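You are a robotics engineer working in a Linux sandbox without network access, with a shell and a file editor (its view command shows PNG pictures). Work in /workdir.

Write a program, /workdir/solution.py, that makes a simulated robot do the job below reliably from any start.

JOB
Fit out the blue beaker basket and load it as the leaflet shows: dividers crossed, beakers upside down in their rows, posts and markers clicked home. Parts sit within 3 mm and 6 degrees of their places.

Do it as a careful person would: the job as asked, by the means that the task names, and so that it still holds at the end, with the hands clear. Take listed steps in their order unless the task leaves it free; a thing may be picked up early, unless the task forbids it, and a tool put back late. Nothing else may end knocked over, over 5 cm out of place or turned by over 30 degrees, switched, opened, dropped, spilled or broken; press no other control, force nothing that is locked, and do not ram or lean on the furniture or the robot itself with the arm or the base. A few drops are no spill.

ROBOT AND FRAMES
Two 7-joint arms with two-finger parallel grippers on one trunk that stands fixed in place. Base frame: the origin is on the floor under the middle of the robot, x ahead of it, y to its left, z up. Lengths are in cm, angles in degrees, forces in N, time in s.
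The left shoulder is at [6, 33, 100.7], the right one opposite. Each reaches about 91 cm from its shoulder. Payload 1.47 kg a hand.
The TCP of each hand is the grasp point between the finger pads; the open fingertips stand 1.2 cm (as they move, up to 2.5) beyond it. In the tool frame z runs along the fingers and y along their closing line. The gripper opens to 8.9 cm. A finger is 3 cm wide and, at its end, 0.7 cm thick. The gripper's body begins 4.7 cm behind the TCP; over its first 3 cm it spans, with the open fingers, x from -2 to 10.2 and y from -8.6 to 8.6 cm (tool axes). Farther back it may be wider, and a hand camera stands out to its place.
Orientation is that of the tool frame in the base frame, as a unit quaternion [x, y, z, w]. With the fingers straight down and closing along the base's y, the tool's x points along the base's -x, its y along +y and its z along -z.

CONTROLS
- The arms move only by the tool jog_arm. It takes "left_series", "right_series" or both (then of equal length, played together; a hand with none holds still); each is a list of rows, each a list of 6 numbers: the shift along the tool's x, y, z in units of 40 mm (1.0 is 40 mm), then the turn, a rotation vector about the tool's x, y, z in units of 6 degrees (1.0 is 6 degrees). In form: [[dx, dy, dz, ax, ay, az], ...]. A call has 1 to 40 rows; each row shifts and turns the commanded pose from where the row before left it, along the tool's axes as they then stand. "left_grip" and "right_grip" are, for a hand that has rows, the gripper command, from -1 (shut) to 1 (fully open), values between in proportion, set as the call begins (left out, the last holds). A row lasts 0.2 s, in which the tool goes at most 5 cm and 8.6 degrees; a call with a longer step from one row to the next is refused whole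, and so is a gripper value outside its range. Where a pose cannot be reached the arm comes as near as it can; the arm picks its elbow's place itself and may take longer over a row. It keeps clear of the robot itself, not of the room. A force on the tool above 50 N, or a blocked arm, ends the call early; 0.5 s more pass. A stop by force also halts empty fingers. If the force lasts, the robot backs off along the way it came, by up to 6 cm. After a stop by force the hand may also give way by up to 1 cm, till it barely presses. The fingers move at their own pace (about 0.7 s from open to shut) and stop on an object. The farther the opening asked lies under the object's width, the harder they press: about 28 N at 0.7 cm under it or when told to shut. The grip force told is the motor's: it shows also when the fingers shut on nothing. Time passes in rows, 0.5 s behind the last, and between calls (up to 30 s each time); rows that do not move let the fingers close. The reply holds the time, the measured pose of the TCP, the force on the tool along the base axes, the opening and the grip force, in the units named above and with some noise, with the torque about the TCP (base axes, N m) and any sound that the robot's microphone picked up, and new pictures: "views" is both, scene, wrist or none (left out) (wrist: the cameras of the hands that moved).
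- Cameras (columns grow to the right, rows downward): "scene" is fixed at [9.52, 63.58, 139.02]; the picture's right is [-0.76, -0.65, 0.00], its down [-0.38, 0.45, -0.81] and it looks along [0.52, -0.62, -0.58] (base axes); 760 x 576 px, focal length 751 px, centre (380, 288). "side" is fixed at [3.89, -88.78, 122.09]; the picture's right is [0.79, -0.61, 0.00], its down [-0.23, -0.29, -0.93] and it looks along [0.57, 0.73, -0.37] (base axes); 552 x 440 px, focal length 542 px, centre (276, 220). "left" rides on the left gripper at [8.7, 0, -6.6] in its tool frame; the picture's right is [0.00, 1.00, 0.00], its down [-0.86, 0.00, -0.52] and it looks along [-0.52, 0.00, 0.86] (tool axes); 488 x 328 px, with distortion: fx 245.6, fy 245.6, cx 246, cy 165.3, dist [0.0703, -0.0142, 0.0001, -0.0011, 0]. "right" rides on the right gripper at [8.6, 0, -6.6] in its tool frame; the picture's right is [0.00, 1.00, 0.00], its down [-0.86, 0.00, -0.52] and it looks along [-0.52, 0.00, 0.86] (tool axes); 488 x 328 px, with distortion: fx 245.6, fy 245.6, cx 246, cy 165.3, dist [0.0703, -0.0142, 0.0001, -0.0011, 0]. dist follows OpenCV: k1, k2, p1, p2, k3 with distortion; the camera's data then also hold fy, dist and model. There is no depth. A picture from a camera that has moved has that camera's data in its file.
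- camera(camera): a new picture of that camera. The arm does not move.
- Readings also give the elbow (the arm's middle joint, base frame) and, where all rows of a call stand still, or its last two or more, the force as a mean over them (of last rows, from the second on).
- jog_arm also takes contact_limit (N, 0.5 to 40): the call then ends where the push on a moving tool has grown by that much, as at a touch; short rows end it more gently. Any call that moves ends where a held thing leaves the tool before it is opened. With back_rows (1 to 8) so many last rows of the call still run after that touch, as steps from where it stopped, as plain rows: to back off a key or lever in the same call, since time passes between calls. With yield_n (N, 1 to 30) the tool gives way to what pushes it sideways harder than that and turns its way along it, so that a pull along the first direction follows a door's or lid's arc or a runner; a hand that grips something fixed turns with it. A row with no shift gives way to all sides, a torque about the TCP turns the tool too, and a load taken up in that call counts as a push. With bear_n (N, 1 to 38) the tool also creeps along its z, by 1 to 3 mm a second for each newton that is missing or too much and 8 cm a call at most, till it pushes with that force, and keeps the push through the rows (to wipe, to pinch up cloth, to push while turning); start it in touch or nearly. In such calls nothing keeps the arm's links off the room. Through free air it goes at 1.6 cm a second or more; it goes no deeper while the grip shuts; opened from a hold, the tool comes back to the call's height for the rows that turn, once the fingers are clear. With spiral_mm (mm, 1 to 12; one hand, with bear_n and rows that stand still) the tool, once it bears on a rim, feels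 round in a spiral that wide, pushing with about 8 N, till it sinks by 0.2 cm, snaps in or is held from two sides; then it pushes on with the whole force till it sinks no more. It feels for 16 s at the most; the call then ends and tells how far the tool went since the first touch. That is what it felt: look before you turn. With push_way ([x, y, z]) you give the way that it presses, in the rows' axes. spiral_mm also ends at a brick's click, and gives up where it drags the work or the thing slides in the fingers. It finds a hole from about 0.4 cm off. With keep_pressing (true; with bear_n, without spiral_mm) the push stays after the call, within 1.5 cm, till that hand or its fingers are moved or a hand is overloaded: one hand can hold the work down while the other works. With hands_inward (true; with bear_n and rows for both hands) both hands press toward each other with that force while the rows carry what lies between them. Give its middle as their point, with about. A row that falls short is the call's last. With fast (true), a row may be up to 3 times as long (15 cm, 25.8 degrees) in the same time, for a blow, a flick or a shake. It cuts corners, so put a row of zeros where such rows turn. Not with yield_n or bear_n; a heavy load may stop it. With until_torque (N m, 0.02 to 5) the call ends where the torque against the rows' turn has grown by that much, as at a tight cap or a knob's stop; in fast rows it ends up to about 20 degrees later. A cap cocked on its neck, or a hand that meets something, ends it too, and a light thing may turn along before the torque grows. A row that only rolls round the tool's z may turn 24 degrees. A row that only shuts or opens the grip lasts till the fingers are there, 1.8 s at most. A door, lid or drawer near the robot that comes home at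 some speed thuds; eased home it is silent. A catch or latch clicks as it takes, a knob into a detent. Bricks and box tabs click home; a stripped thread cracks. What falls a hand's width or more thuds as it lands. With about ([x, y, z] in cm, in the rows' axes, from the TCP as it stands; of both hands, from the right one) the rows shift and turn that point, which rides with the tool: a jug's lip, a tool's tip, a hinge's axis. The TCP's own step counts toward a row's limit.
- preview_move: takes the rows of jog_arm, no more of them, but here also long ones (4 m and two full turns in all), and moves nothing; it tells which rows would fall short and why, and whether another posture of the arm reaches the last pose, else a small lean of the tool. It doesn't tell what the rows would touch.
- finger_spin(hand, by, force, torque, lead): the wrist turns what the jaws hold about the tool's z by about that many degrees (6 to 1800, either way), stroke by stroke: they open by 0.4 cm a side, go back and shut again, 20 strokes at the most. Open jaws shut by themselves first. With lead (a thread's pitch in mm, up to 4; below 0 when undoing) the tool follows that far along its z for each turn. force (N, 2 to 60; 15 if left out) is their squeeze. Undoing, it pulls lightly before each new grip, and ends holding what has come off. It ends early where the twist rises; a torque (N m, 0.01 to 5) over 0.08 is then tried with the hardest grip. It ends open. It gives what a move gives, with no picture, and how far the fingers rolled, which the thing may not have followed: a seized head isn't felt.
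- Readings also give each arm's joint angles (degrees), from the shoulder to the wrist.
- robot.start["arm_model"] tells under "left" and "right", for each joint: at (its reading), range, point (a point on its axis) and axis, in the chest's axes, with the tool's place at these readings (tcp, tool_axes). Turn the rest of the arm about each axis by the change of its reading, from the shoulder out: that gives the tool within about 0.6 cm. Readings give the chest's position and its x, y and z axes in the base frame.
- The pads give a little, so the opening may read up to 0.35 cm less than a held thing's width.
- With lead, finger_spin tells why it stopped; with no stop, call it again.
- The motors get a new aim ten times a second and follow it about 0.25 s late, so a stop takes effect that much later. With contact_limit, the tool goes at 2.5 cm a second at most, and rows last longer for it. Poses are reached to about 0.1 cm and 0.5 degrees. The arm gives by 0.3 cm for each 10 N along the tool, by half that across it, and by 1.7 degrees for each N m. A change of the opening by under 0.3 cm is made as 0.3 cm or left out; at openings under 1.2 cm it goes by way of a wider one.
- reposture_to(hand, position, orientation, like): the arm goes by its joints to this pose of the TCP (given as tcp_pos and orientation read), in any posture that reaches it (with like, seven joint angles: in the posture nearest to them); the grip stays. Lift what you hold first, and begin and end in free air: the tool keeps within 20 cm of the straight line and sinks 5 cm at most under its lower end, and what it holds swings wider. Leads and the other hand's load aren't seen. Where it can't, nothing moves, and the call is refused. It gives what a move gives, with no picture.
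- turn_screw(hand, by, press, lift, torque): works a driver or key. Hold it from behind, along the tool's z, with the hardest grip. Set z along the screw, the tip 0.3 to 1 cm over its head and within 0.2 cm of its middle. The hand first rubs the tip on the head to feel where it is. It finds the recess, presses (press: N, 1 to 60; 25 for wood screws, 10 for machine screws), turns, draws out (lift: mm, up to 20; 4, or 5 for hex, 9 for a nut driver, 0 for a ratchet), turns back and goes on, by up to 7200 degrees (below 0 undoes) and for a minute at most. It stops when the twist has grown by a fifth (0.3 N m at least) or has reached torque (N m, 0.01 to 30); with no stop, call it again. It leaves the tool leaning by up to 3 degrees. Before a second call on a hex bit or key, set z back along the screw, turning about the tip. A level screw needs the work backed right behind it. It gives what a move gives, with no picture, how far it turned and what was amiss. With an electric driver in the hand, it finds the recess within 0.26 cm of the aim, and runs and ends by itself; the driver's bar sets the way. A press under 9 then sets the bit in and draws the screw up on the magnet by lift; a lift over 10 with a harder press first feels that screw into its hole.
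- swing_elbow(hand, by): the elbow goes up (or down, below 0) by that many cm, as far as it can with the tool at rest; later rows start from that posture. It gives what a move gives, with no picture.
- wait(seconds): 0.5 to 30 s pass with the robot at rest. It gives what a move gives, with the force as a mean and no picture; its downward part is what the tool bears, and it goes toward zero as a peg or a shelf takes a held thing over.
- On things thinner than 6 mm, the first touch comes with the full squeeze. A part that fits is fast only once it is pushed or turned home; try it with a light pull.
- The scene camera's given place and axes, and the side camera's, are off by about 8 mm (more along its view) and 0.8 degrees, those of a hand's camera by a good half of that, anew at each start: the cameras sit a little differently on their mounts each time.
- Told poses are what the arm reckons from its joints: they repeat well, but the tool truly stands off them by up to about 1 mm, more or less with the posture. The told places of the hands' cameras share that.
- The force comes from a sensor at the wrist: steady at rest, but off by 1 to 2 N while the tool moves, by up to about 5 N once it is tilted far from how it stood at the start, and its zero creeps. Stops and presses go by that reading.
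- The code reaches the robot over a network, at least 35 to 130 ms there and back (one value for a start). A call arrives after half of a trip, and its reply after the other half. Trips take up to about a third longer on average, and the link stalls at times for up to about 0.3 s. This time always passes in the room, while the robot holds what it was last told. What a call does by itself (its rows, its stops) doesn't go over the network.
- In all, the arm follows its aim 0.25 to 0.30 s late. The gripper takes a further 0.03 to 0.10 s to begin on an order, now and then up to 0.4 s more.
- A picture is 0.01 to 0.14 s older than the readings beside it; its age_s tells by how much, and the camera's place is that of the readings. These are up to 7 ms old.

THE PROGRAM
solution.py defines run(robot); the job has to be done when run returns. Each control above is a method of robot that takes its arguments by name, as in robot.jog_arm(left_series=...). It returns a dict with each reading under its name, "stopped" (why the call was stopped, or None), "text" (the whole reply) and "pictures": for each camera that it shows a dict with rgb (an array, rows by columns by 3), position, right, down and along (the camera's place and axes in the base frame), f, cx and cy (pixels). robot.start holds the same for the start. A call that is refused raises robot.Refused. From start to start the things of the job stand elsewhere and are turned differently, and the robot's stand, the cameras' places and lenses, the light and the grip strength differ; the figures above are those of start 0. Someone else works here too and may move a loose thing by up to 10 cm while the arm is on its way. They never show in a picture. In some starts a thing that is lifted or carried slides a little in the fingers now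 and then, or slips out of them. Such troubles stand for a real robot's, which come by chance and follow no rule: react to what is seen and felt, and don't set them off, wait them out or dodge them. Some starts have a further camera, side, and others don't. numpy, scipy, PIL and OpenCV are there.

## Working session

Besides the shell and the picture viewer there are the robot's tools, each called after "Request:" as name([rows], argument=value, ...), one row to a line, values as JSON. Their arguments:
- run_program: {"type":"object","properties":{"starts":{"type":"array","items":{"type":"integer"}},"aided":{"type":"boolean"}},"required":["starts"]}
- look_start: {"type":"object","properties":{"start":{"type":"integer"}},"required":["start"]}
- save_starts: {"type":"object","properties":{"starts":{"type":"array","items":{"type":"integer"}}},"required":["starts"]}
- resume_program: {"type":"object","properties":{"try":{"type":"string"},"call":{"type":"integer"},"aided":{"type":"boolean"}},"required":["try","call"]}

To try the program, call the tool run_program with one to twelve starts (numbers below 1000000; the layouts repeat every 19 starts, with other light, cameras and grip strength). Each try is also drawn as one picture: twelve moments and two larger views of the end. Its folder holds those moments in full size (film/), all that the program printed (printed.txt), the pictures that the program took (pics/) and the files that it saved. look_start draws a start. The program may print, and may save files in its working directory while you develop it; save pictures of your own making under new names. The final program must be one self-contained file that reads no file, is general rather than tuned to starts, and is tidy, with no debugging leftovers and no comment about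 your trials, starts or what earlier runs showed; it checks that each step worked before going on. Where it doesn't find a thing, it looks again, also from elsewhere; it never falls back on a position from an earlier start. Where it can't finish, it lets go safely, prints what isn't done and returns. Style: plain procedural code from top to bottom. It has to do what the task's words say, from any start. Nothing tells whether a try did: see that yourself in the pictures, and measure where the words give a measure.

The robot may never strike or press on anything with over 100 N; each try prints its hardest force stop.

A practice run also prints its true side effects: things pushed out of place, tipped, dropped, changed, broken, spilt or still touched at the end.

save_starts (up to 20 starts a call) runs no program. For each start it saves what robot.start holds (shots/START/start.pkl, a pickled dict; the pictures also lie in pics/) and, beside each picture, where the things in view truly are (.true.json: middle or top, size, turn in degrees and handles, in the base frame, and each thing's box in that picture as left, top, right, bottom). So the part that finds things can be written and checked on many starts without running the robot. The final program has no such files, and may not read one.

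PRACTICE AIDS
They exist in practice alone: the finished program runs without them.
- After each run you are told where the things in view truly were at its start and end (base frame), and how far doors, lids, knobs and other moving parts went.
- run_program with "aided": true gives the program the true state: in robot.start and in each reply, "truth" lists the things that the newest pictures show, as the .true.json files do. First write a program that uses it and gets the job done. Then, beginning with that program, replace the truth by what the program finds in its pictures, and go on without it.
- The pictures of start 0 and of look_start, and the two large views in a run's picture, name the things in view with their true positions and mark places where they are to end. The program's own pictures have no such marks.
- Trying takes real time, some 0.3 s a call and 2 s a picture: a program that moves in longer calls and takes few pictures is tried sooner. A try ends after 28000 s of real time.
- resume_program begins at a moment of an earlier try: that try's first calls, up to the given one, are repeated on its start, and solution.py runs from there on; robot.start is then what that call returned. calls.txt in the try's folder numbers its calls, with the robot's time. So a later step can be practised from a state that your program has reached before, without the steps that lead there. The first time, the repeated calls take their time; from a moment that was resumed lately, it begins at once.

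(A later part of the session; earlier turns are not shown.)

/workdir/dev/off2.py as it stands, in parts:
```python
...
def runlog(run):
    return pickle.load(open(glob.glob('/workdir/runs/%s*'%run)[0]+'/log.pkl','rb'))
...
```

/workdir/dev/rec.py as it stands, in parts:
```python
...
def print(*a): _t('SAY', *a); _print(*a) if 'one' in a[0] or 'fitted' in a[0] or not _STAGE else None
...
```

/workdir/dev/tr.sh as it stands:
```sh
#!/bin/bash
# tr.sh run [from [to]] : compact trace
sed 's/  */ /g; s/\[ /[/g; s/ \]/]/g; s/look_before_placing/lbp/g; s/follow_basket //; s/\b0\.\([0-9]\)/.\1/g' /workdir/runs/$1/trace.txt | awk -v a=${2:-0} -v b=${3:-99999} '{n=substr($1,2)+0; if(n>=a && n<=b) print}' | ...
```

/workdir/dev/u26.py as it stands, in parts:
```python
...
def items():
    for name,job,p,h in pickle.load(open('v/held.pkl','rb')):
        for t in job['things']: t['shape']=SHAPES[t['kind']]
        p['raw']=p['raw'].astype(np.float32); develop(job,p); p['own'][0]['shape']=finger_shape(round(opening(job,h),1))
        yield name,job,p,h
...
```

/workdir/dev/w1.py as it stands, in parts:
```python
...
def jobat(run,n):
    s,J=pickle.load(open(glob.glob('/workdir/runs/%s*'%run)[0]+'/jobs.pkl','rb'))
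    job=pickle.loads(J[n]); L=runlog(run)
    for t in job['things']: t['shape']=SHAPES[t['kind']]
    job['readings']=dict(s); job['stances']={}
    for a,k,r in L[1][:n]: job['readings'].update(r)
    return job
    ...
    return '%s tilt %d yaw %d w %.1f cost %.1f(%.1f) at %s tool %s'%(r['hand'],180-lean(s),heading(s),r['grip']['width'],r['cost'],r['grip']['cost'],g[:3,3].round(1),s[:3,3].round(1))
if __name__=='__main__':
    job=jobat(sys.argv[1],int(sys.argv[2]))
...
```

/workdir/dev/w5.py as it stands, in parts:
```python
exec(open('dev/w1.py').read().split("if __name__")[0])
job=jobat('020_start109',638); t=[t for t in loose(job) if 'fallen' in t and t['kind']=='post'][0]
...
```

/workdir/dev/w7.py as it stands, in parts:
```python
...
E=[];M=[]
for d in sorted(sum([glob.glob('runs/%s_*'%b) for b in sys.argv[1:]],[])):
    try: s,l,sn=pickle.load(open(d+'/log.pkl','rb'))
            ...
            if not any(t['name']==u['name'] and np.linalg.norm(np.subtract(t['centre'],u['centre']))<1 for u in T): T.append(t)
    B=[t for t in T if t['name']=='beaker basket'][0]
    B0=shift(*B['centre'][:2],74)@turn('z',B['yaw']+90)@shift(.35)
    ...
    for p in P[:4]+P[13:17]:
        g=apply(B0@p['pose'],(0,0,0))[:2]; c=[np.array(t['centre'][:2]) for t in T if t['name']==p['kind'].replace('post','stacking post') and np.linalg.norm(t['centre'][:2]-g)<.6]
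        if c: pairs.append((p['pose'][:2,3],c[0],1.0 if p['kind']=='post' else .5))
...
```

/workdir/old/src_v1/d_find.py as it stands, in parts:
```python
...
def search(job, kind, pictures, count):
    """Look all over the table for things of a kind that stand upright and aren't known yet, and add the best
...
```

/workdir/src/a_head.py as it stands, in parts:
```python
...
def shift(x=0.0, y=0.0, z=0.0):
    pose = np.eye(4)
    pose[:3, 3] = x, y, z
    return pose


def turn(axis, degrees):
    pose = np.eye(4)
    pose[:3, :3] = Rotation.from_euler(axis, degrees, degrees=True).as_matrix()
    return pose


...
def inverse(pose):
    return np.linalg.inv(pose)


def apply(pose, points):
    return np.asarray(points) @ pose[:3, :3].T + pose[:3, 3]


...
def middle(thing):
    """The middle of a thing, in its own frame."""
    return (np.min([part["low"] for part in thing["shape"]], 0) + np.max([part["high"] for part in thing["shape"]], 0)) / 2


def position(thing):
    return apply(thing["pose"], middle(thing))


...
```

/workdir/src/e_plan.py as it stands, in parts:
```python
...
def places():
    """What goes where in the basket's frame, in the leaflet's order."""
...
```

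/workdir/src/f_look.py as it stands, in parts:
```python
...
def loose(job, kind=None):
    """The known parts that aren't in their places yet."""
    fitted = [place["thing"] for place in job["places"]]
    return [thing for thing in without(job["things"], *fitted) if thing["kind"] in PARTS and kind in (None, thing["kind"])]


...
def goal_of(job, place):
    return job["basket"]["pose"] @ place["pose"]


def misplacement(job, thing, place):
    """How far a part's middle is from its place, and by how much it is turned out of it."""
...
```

View /workdir/v/a.png

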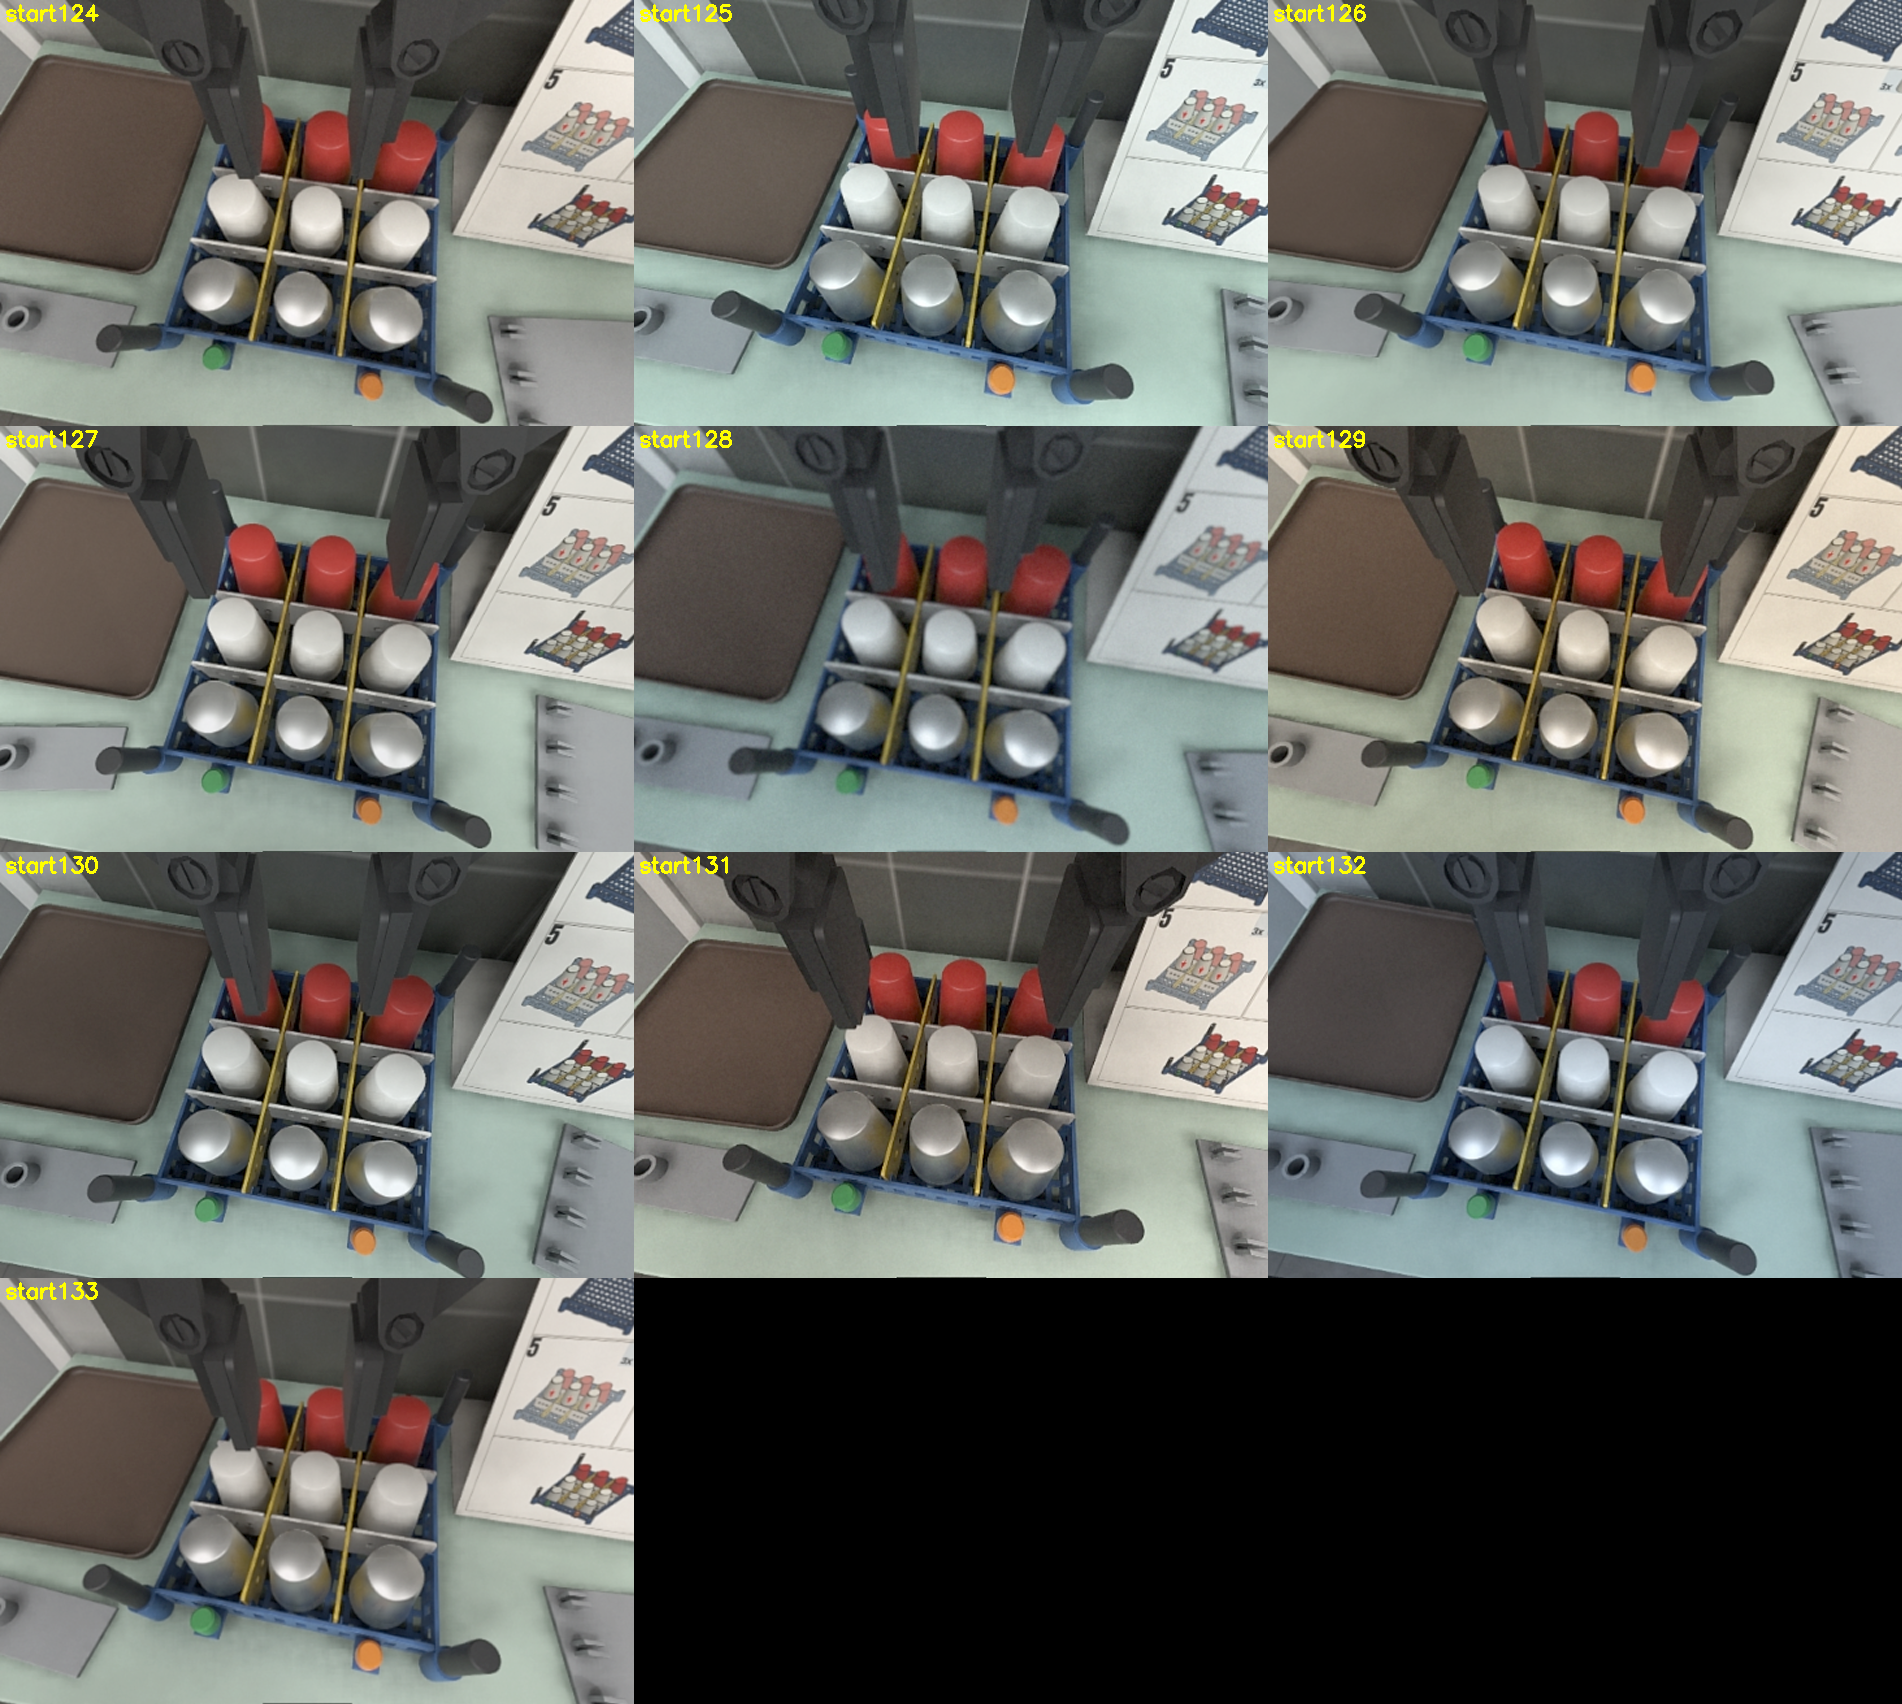

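```bash
cd /workdir && dev/tr.sh 029_start129 641 720 | cut -c1-150 | grep -v "known\|fit basket" | head -40; dev/tr.sh 029_start128 729 800 | cut -c1-150 | grep  "TAKE\|grip\|settled\|glide take\|done" | head
```

```text
[641 1025s] done put None
[641 1025s] WORK orange marker 1
[641 1025s] TAKE orange marker left tilt 10->9 yaw -170->-180 w 2.0 cost 1.8(.5) from [34.2 10.7 75.1] to [38.4 -2. 76.9]
[648 1037s] pic 95 left take
[648 1037s] fit take orange marker q .61 [.04 .03 0. 0. 0. -0.] 
[650 1042s] grip l .0 22.6
[652 1045s] TROUBLE take the fingers didn't close on it alone
[652 1045s] SAY orange marker: the fingers didn't close on it alone
[652 1045s] FORGET recover orange marker [34.2 10.7 75.1]
[671 1082s] pics look_again [96, 97, 98, 99]
[687 1118s] pics look_around [100, 101, 102, 103]
[687 1118s] fallen orange marker pics [100, 101, 102, 103, 96, 97, 98, 99] near [34.2 10.7 75.1] 22
[687 1118s] .75 [37. 3.7 74.9] [-.04 .02 1.] 
[687 1118s] .75 [37. 3.7 74.9] [-.05 .02 1.] 
[687 1118s] .74 [37. 3.7 74.9] [-.04 .01 1.] 
[710 1164s] pics look_around [104, 105, 106, 107]
[710 1164s] fallen orange marker pics [104, 105, 106, 107, 100, 101, 102] near [37. 3.7 74.9] 4.2
[710 1164s] .74 [37. 3.7 75.] [-.03 .03 1.] 
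[710 1164s] .74 [37. 3.7 74.9] [-.03 .02 1.] 
[710 1164s] .74 [37. 3.7 75.] [-.03 .03 1.] 
[710 1164s] fit settle orange marker q .71 [-0. .03 .07 0. 0. -.64] 
[710 1164s] settled [37.04 3.76 75.03] [0. 0. 1.] 
[710 1164s] WORK orange marker 2
[710 1164s] TAKE orange marker right tilt 10->9 yaw 20->0 w 2.0 cost 1.5(.5) from [37. 3.8 75.] to [38.4 -2.1 76.9]
[720 1191s] pic 108 right take
[720 1191s] fit take orange marker q .84 [-.03 -.09 0. -.14 .02 0.] 
[771 1339s] settled [46.76 28.87 74.97] [-.04 -1. 0.] T [-.04 -.03 .07] tilt 90/90
[771 1339s] TAKE post left tilt 7->7 yaw 88->88 w 1.9 cost 4.4(2.0) from [46.8 28.9 75.] to relay
[778 1363s] glide take l 4 STOP err [.11 .01 .21] F [.2 .6 1.2] w 3.21
[779 1364s] grip l 1.71 25.8
[791 1384s] grip r 1.89 26.7
[795 1392s] done hand_over None
```

```bash
cd /workdir && for d in runs/017_* runs/018_* runs/028_* runs/029_*; do echo -n "$(basename $d) "; grep -o "WORK [a-z ]*[0-9]" $d/trace.txt | awk '{k=($3=="beaker"?toupper(substr($2,1,1)):$3=="divider"?substr($2,1,1):$3=="marker"?"m":"p"); printf "%s%s",k,($NF>1?"*":"")}'; echo; done
```

```text
017_start31 wwyyRRRWWWSSSppppmm
017_start36 ww*wyyRRRWWWSSSppppmm
017_start39 wwyyRRRWWWSSSppppmm
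017_start43 wwyyRRR*RWWWSSSppppmm
017_start44 wwyyRRRWWWSSSppppmm
017_start76 wwyyRRRWWWSSSppppmm
018_start21 wwyyRRRWWW*WSSSppppmm
018_start22 wwyyRRRWWWSSSppppmm
018_start23 wwyyRRRWWWW*SS*SSppppmm
018_start26 wwyyRRRWW*WWSSSS*ppppmm
018_start27 wwyyRRRWWWSSSppppmm
018_start28 wwyyRRRWWWSSSppppmmm*R*S*
018_start29 wwyyRRRWW*WWSSSppppmm
018_start32 wwyyRRRWWWSSSppppmm
018_start33 wwyyRRRWWWSSSppppmm
018_start34 wwyyRRRWWWSSSppppmm
018_start49 wwyyRRRWWWSSSppppmmm*m*m*m*
018_start54 wwyyRRRWWWSSSppppmm
028_start112 ww*wyyRRR*R*RWWWSSSppppmm
028_start113 wwyyRRRWWWW*W*SSSppppmm
028_start114 wwyyRRRWWWSSSppppmm
028_start115 wwyyRRRWWWSSSppppmm
028_start116 ww*wyy*yRRRWWWSSSppppmm
028_start117 ww*wyyRRRWWWSSSppppmm
028_start118 wwyyRRRWWWSSSppppmm
028_start119 wwyyy*RRRWWWSSSppppmm
028_start120 wwyyRRRWWWSS*SSppppmm
028_start121 wwyyRRRWW*W*WWSSSppppmm
028_start122 wwyyRRRWWWSSSppppmm
028_start123 wwyyRRRWWWSSSppppmmm*R*
029_start124 www*yyRRRWWW*WSSSppp*ppmm
029_start125 wwyy*yRRRWWWSSSppppmm
029_start126 www*w*yyRRRWWWSS*SSppp*ppmm
029_start127 wwyy*yRRRWWWW*SSSpppp*pmmS*
029_start128 wwyyy*RRRWWW*W*WSSSS*ppppp*p*p*R*mm
029_start129 wwyyRR*R*RRR*WWW*WSSSpp*pppmm*mR*W*
029_start130 wwyy*yRRRWWWSSSppppmm
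029_start131 ww*ww*yyRRRWWW*WW*SSS*Spp*pppmmR*
029_start132 ww*wyyRR*RRWWWSSSppp*W*ppmm
029_start133 ww*wyyRR*RRWWWSSSpp*pppmm
```

```bash
cd /workdir && cat > dev/w8.py <<'E'
import re
exec(open('dev/w1.py').read().split("if __name__")[0])
for d in sorted(sum([glob.glob('runs/%s_*'%b) for b in ('018','028','029')],[])):
    tr=open(d+'/trace.txt').read(); i=tr.find('WORK post')
    for m in re.finditer(r'\[(\d+) \d+s\] WORK (\w+ beaker)',tr[i:]):
        n=int(m[1]); sn=runlog(d[5:])[2]; k=max(j for j,e in enumerate(sn) if e['n']<=n)
        try: job=jobat(d[5:],n)
        except Exception as e: print(d,e); continue
        place=next(p for p in job['places'] if p['kind']==m[2] and p['thing'] is None)
        th=min(loose(job,m[2]),key=lambda t:misplacement(job,t,place)[0])
        T=[]
        for e in sn[k-12:k+1][::-1]:
            for t in e['truth'] or []:
                if not any(t['name']==u['name'] and np.linalg.norm(np.subtract(t['centre'],u['centre']))<1.5 for u in T): T.append(t)
        B=[t for t in T if t['name']=='beaker basket'][0]; B0=shift(*B['centre'][:2],74)@turn('z',B['yaw']+90)@shift(.35)
        P=places(); pairs=[(np.array([-.35,0]),np.array(B['centre'][:2]),1.0)]
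        for p in P[:4]+P[13:17]:
            g=apply(B0@p['pose'],(0,0,0))[:2]; c=[np.array(t['centre'][:2]) for t in T if t['name']==p['kind'].replace('post','stacking post') and np.linalg.norm(t['centre'][:2]-g)<.6]
            if c: pairs.append((p['pose'][:2,3],c[0],1.0 if p['kind']=='post' else .5))
        f=lambda x:np.concatenate([w*(apply(shift(x[0],x[1])@turn('z',x[2]),np.r_[a,0])[:2]-b) for a,b,w in pairs]+[[(x[2]-B['yaw']-90)*.1]])
        x=least_squares(f,[B0[0,3],B0[1,3],B['yaw']+90]).x; Bf=shift(x[0],x[1],74)@turn('z',x[2])
        e=min([np.linalg.norm(apply(inverse(Bf),t['centre'])[:2]-place['pose'][:2,3]) for t in T if t['name']==m[2]])
        print(d[5:],n,m[2],'measured %.2f'%misplacement(job,th,place)[0],(position(th)-apply(goal_of(job,place),middle(th))),'true %.2f'%e)
E
python dev/w8.py
```

```text
018_start28 576 red beaker measured 0.33 [ 0.2  -0.26  0.01] true 0.22
018_start28 594 steel beaker measured 0.22 [-0.18  0.11 -0.01] true 0.31
028_start123 607 red beaker measured 0.23 [ 0.22 -0.06 -0.  ] true 0.17
029_start127 708 steel beaker measured 0.22 [ 0.1  -0.2  -0.03] true 0.03
029_start128 808 red beaker measured 0.15 [ 0.06 -0.13  0.04] true 0.17
029_start129 787 red beaker measured 0.24 [0.11 0.17 0.11] true 0.27
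029_start129 809 white beaker measured 0.22 [0.16 0.14 0.05] true 0.30
029_start131 871 red beaker measured 0.22 [0.21 0.07 0.03] true 0.14
029_start132 564 white beaker measured 0.23 [-0.2  -0.12  0.01] true 0.19
```

```bash
cd /workdir && cat src/*.py > solution.py && python - <<'E'
import ast,re,collections
s=open('solution.py').read(); t=ast.parse(s)
defs=[n.name for n in t.body if isinstance(n,ast.FunctionDef)]
consts=[x.id for n in t.body if isinstance(n,ast.Assign) for tg in n.targets for x in ast.walk(tg) if isinstance(x,ast.Name)]
loads=collections.Counter(n.id for n in ast.walk(t) if isinstance(n,ast.Name) and isinstance(n.ctx,ast.Load))
print('unused',[d for d in defs+consts if not loads[d]], 'dups',[d for d,c in collections.Counter(defs).items() if c>1])
import builtins
for f in [n for n in ast.walk(t) if isinstance(n,ast.FunctionDef)]:
    st={n.id for n in ast.walk(f) if isinstance(n,ast.Name) and isinstance(n.ctx,ast.Store)}|{a.arg for g in ast.walk(f) if isinstance(g,ast.arguments) for a in g.args+([g.vararg] if g.vararg else [])+([g.kwarg] if g.kwarg else [])}
    ld={n.id for n in ast.walk(f) if isinstance(n,ast.Name) and isinstance(n.ctx,ast.Load)}
    un=[x for x in st-ld if x!='_']
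    if un: print(f.name,'unused locals',un)
    und=[x for x in ld-st if x not in defs+consts+['np','cv2','itertools','functools','Rotation','ConvexHull','least_squares','name'] and not hasattr(builtins,x) and x not in [g.name for g in ast.walk(f) if isinstance(g,ast.FunctionDef)]]
    if und: print(f.name,'undefined?',und)
L=s.split('\n'); print(len(L),'lines; over 120:',sum(len(l)>120 for l in L),'over 130:',sum(len(l)>130 for l in L))
for i,l in enumerate(L):
    if len(l)>128: print(i+1,len(l),l.strip())
print([l for l in L if re.search(r'\b(open\(|truth|pickle|debug|TODO|start \d|trial run)',l)])
E
```

```text
unused ['run'] dups []
seat_beaker unused locals ['attempt']
fill_places undefined? ['refusal']
mismatch undefined? ['first', 'sightings']
spread undefined? ['pixels', 'rows', 'columns']
filling undefined? ['to_grid', 'body', 'votes']
2094 lines; over 120: 47 over 130: 13
419 136 path[1:-1, :3, 3] += np.outer(np.maximum(min(3.6 + HEIGHT[thing["kind"]] / 2, insets[[0, -1]].max() + 3) - insets, 0), inward)[1:-1]
425 144 path[:, :2, 3] -= np.where(stretch < 0.1, 0.6 - 1.3 * stretch, 0)[:, None] * np.c_[np.cos(np.radians(bearing)), np.sin(np.radians(bearing))]
460 131 path = np.r_[(across[:-1, None] @ nudge(legs[:, None] * np.arange(count)[:, None] / count)).reshape(-1, 4, 4), across[-1:]]
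496 141 usable = np.minimum.accumulate((rooms > room - 0.05) & (arm_strain(job, hand, poses.reshape(-1, 4, 4))[0].reshape(rooms.shape) > 0.2), 1)
1044 129 poses = jostle(best_of_each_spot(poses, centre, filling(poses), 60, 3000), centre, 10, 0.5 * size, angles * size, chance)
1101 138 ways = [(0, 0), (180, 0), *itertools.product((90,), range(0, 360, 15)), *itertools.product((25, 55, 125, 155), range(0, 360, 30))]
1175 131 found.append({"pose": pose, "width": width, "open": round(max(width + 1.3, 2.2), 1), "cost": cost, "placing": placing})
1248 138 bounds = [(grip["cost"] + least_tilt_cost(kind, [thing["pose"] for thing in choices], grip), least_tilt_cost(kind, goals, grip), grip)
1259 129 + np.abs(rolls[:, None] - end_rolls) / 200 + np.linalg.norm(ends[:, :3, 3] - position(thing), axis=1) / 100)
1262 131 best = {"cost": costs.min(), "hand": hand, "thing": thing, "grip": grip, "start": starts[first], "end": ends[last]}
1313 132 choices = np.array(list(itertools.product((9, 15, 21), (-24, -12, 0, 12, 24), (7, 10, 13, 16, 19, 23), (-30, 0, 30), (0, -15))))
1648 130 """The tool's pose for a grip on a fallen part: a little deeper, or else short of an edge that the fingers would clamp too."""
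1708 135 tries.append({**thing, "pose": best_pose(thing, frame @ nudge(steps) @ inverse(frame) @ thing["pose"], pictures, others, 0.3)})
1851 134 if clearances([goal @ inverse(thing["in hand"])], hand_skin(thing["grip"]["width"]), without(job["things"], thing))[0] < -0.3:
1921 143 passed = next(filter(None, (plan_pass(job, giver, thing, held, thing["grip"]["open"], finishing, twice) for twice in (False, True))), None)
2077 133 "held": dict.fromkeys(HANDS), "failed": {hand: [] for hand in HANDS}, "last seen": {}, "chance": np.random.default_rng(0)}
2080 129 job["shoulder"] = {hand: np.add(robot.start["chest position"], robot.start["arm_model"][hand]["point"][1]) for hand in HANDS}
[]
```

```bash
cd /workdir && awk 'length>120 && length<=128 {print FILENAME":"FNR": "$0}' src/*.py | cut -c5-
```

```text
a_head.py:203:     return (np.min([part["low"] for part in thing["shape"]], 0) + np.max([part["high"] for part in thing["shape"]], 0)) / 2
a_head.py:296:         reached = (lows - far < local.max(0, initial=-np.inf)).all(1) & (highs + far > local.min(0, initial=np.inf)).all(1)
b_move.py:123:     room = clearances(nudge(np.outer(np.linspace(0, 1, 9), np.r_[high[:3, 3] - low[:3, 3], 0, 0, 0])) @ low, points, things)
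b_move.py:153:         if min(stretch.min(), fold.min()) < min(0, stretch[0], fold[0]) or clearances(path, points[::12], things).min() < 0.2:
b_move.py:184:     ways = unit(np.array([(0, 0, 1)] + [(np.cos(a), np.sin(a), up) for up in (1, 0) for a in np.arange(12) * np.pi / 6]))
b_move.py:217:                 legs = zip(([first], across[:1], across[1:], [last], [goal]), (start, first, across[0], across[-1], last))
c_see.py:165:     good = (peak > before) * (peak >= after) * likeness(thing["kind"], inner) * contrast(inner, outer) * peak / (peak + 5)
c_see.py:225:             inner, outer = (colours(picture, flatten(np.einsum("nij,nj->ni", local[eye, :3, :3], edges[sample, 0] + k * outward)
c_see.py:228:             shown = np.bincount(eye, np.isfinite(inner[:, 0]), len(chunk)) / np.maximum(np.bincount(eye, None, len(chunk)), 1)
d_find.py:40:     tips = new_thing("fingers", np.eye(4), [box((-1.4, 1.5), (side * pad, side * (pad + thick)), zs, 0.15) for side in (-1, 1)
d_find.py:102:     seen = np.concatenate([colours_at(picture, points[~hidden(points, picture, others)], image) for picture in pictures])
d_find.py:187:     spots = np.unique(np.round(apply_each(poses[order], centre[None])[:, 0] / 2.5), axis=0, return_inverse=True)[1].ravel()
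d_find.py:224:         match = fit(thing, pictures, job["things"], np.r_[1, 1, 1, angles], (6, 4, 3, 2, 2), thing["pose"] @ shift(*centre))
d_find.py:261:         marks.append(fit(trial, [picture], things, (0.15, 0.15, 0.1, 0, 0, 0), (4, 2)) + hole_shown(trial, picture, things))
d_find.py:273:         poses = [shift(*position(thing)) @ turn("z", yaw) @ turn("y", tip) @ shift(*-middle(thing)) for tip, yaw in ways]
e_plan.py:48:     for x, side, pitch, beyond in itertools.product((0, -3.5, 3.5, -7, 7, -10, 10), (-90, 90), range(-40, 41, 20), (1.3, 0.45)):
e_plan.py:50:             tips = turn("x", side + slant) @ pointing(0, pitch) @ shift(z=beyond + top / 2 * np.sin(np.radians(abs(slant))))
e_plan.py:129:         job["stances"][key] = stances(job, hand, thing, [thing["pose"]], grip, without(things, thing), "fallen" in thing)
e_plan.py:139:     for (to_take, to_put, grip), hand in itertools.product(sorted(bounds, key=lambda bound: bound[0] + bound[1]), hands):
e_plan.py:205:     costs = choices[:, 2] / 6 + np.abs(choices[:, 3]) / 60 + np.abs(choices[:, 4]) / 30 + np.abs(choices[:, 0] - 15) / 12
e_plan.py:209:     points = np.concatenate([apply(tools[hand], hand_skin(6.0)[::3]) for hand in HANDS] + [part_skin(thing["kind"])[::3]])
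e_plan.py:219:     offers = [(grip["cost"], grip) for grip in grips(kind) if grip["cost"] < 1.3][::3] if twice else finishing[other(hand)]
e_plan.py:274:     return plan_move(job, [thing], goals, job["things"], placing=False) if goals and thing["kind"] not in DIVIDERS else None
f_look.py:42:     if not all(seat_camera(job, hand, [picture for picture in pictures if picture["camera"] == hand]) for hand in HANDS):
f_look.py:104:     return [thing for thing in without(job["things"], *fitted) if thing["kind"] in PARTS and kind in (None, thing["kind"])]
f_look.py:192:     """Search some pictures for a part that has fallen, and make sure of it from close by. Tells whether it was found."""
f_look.py:202:             for mark, found in search_fallen(job, kind, views, spot, HEIGHT[kind] + (10 if kind in DIVIDERS else 2))[:1]:
g_work.py:216:     """Take the held part to its place, turned about its axis by `twist`, and seat it. Tells what went wrong, or None."""
g_work.py:321:     if glide(job, taker, [pose @ shift(z=-5), pose], 0.5, contact_limit=4) or not close_on(job, taker, dict(thing), grip):
g_work.py:336:     """Pick a part up, pass it from hand to hand until one can place it, and place it. Tells what went wrong, or None."""
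```

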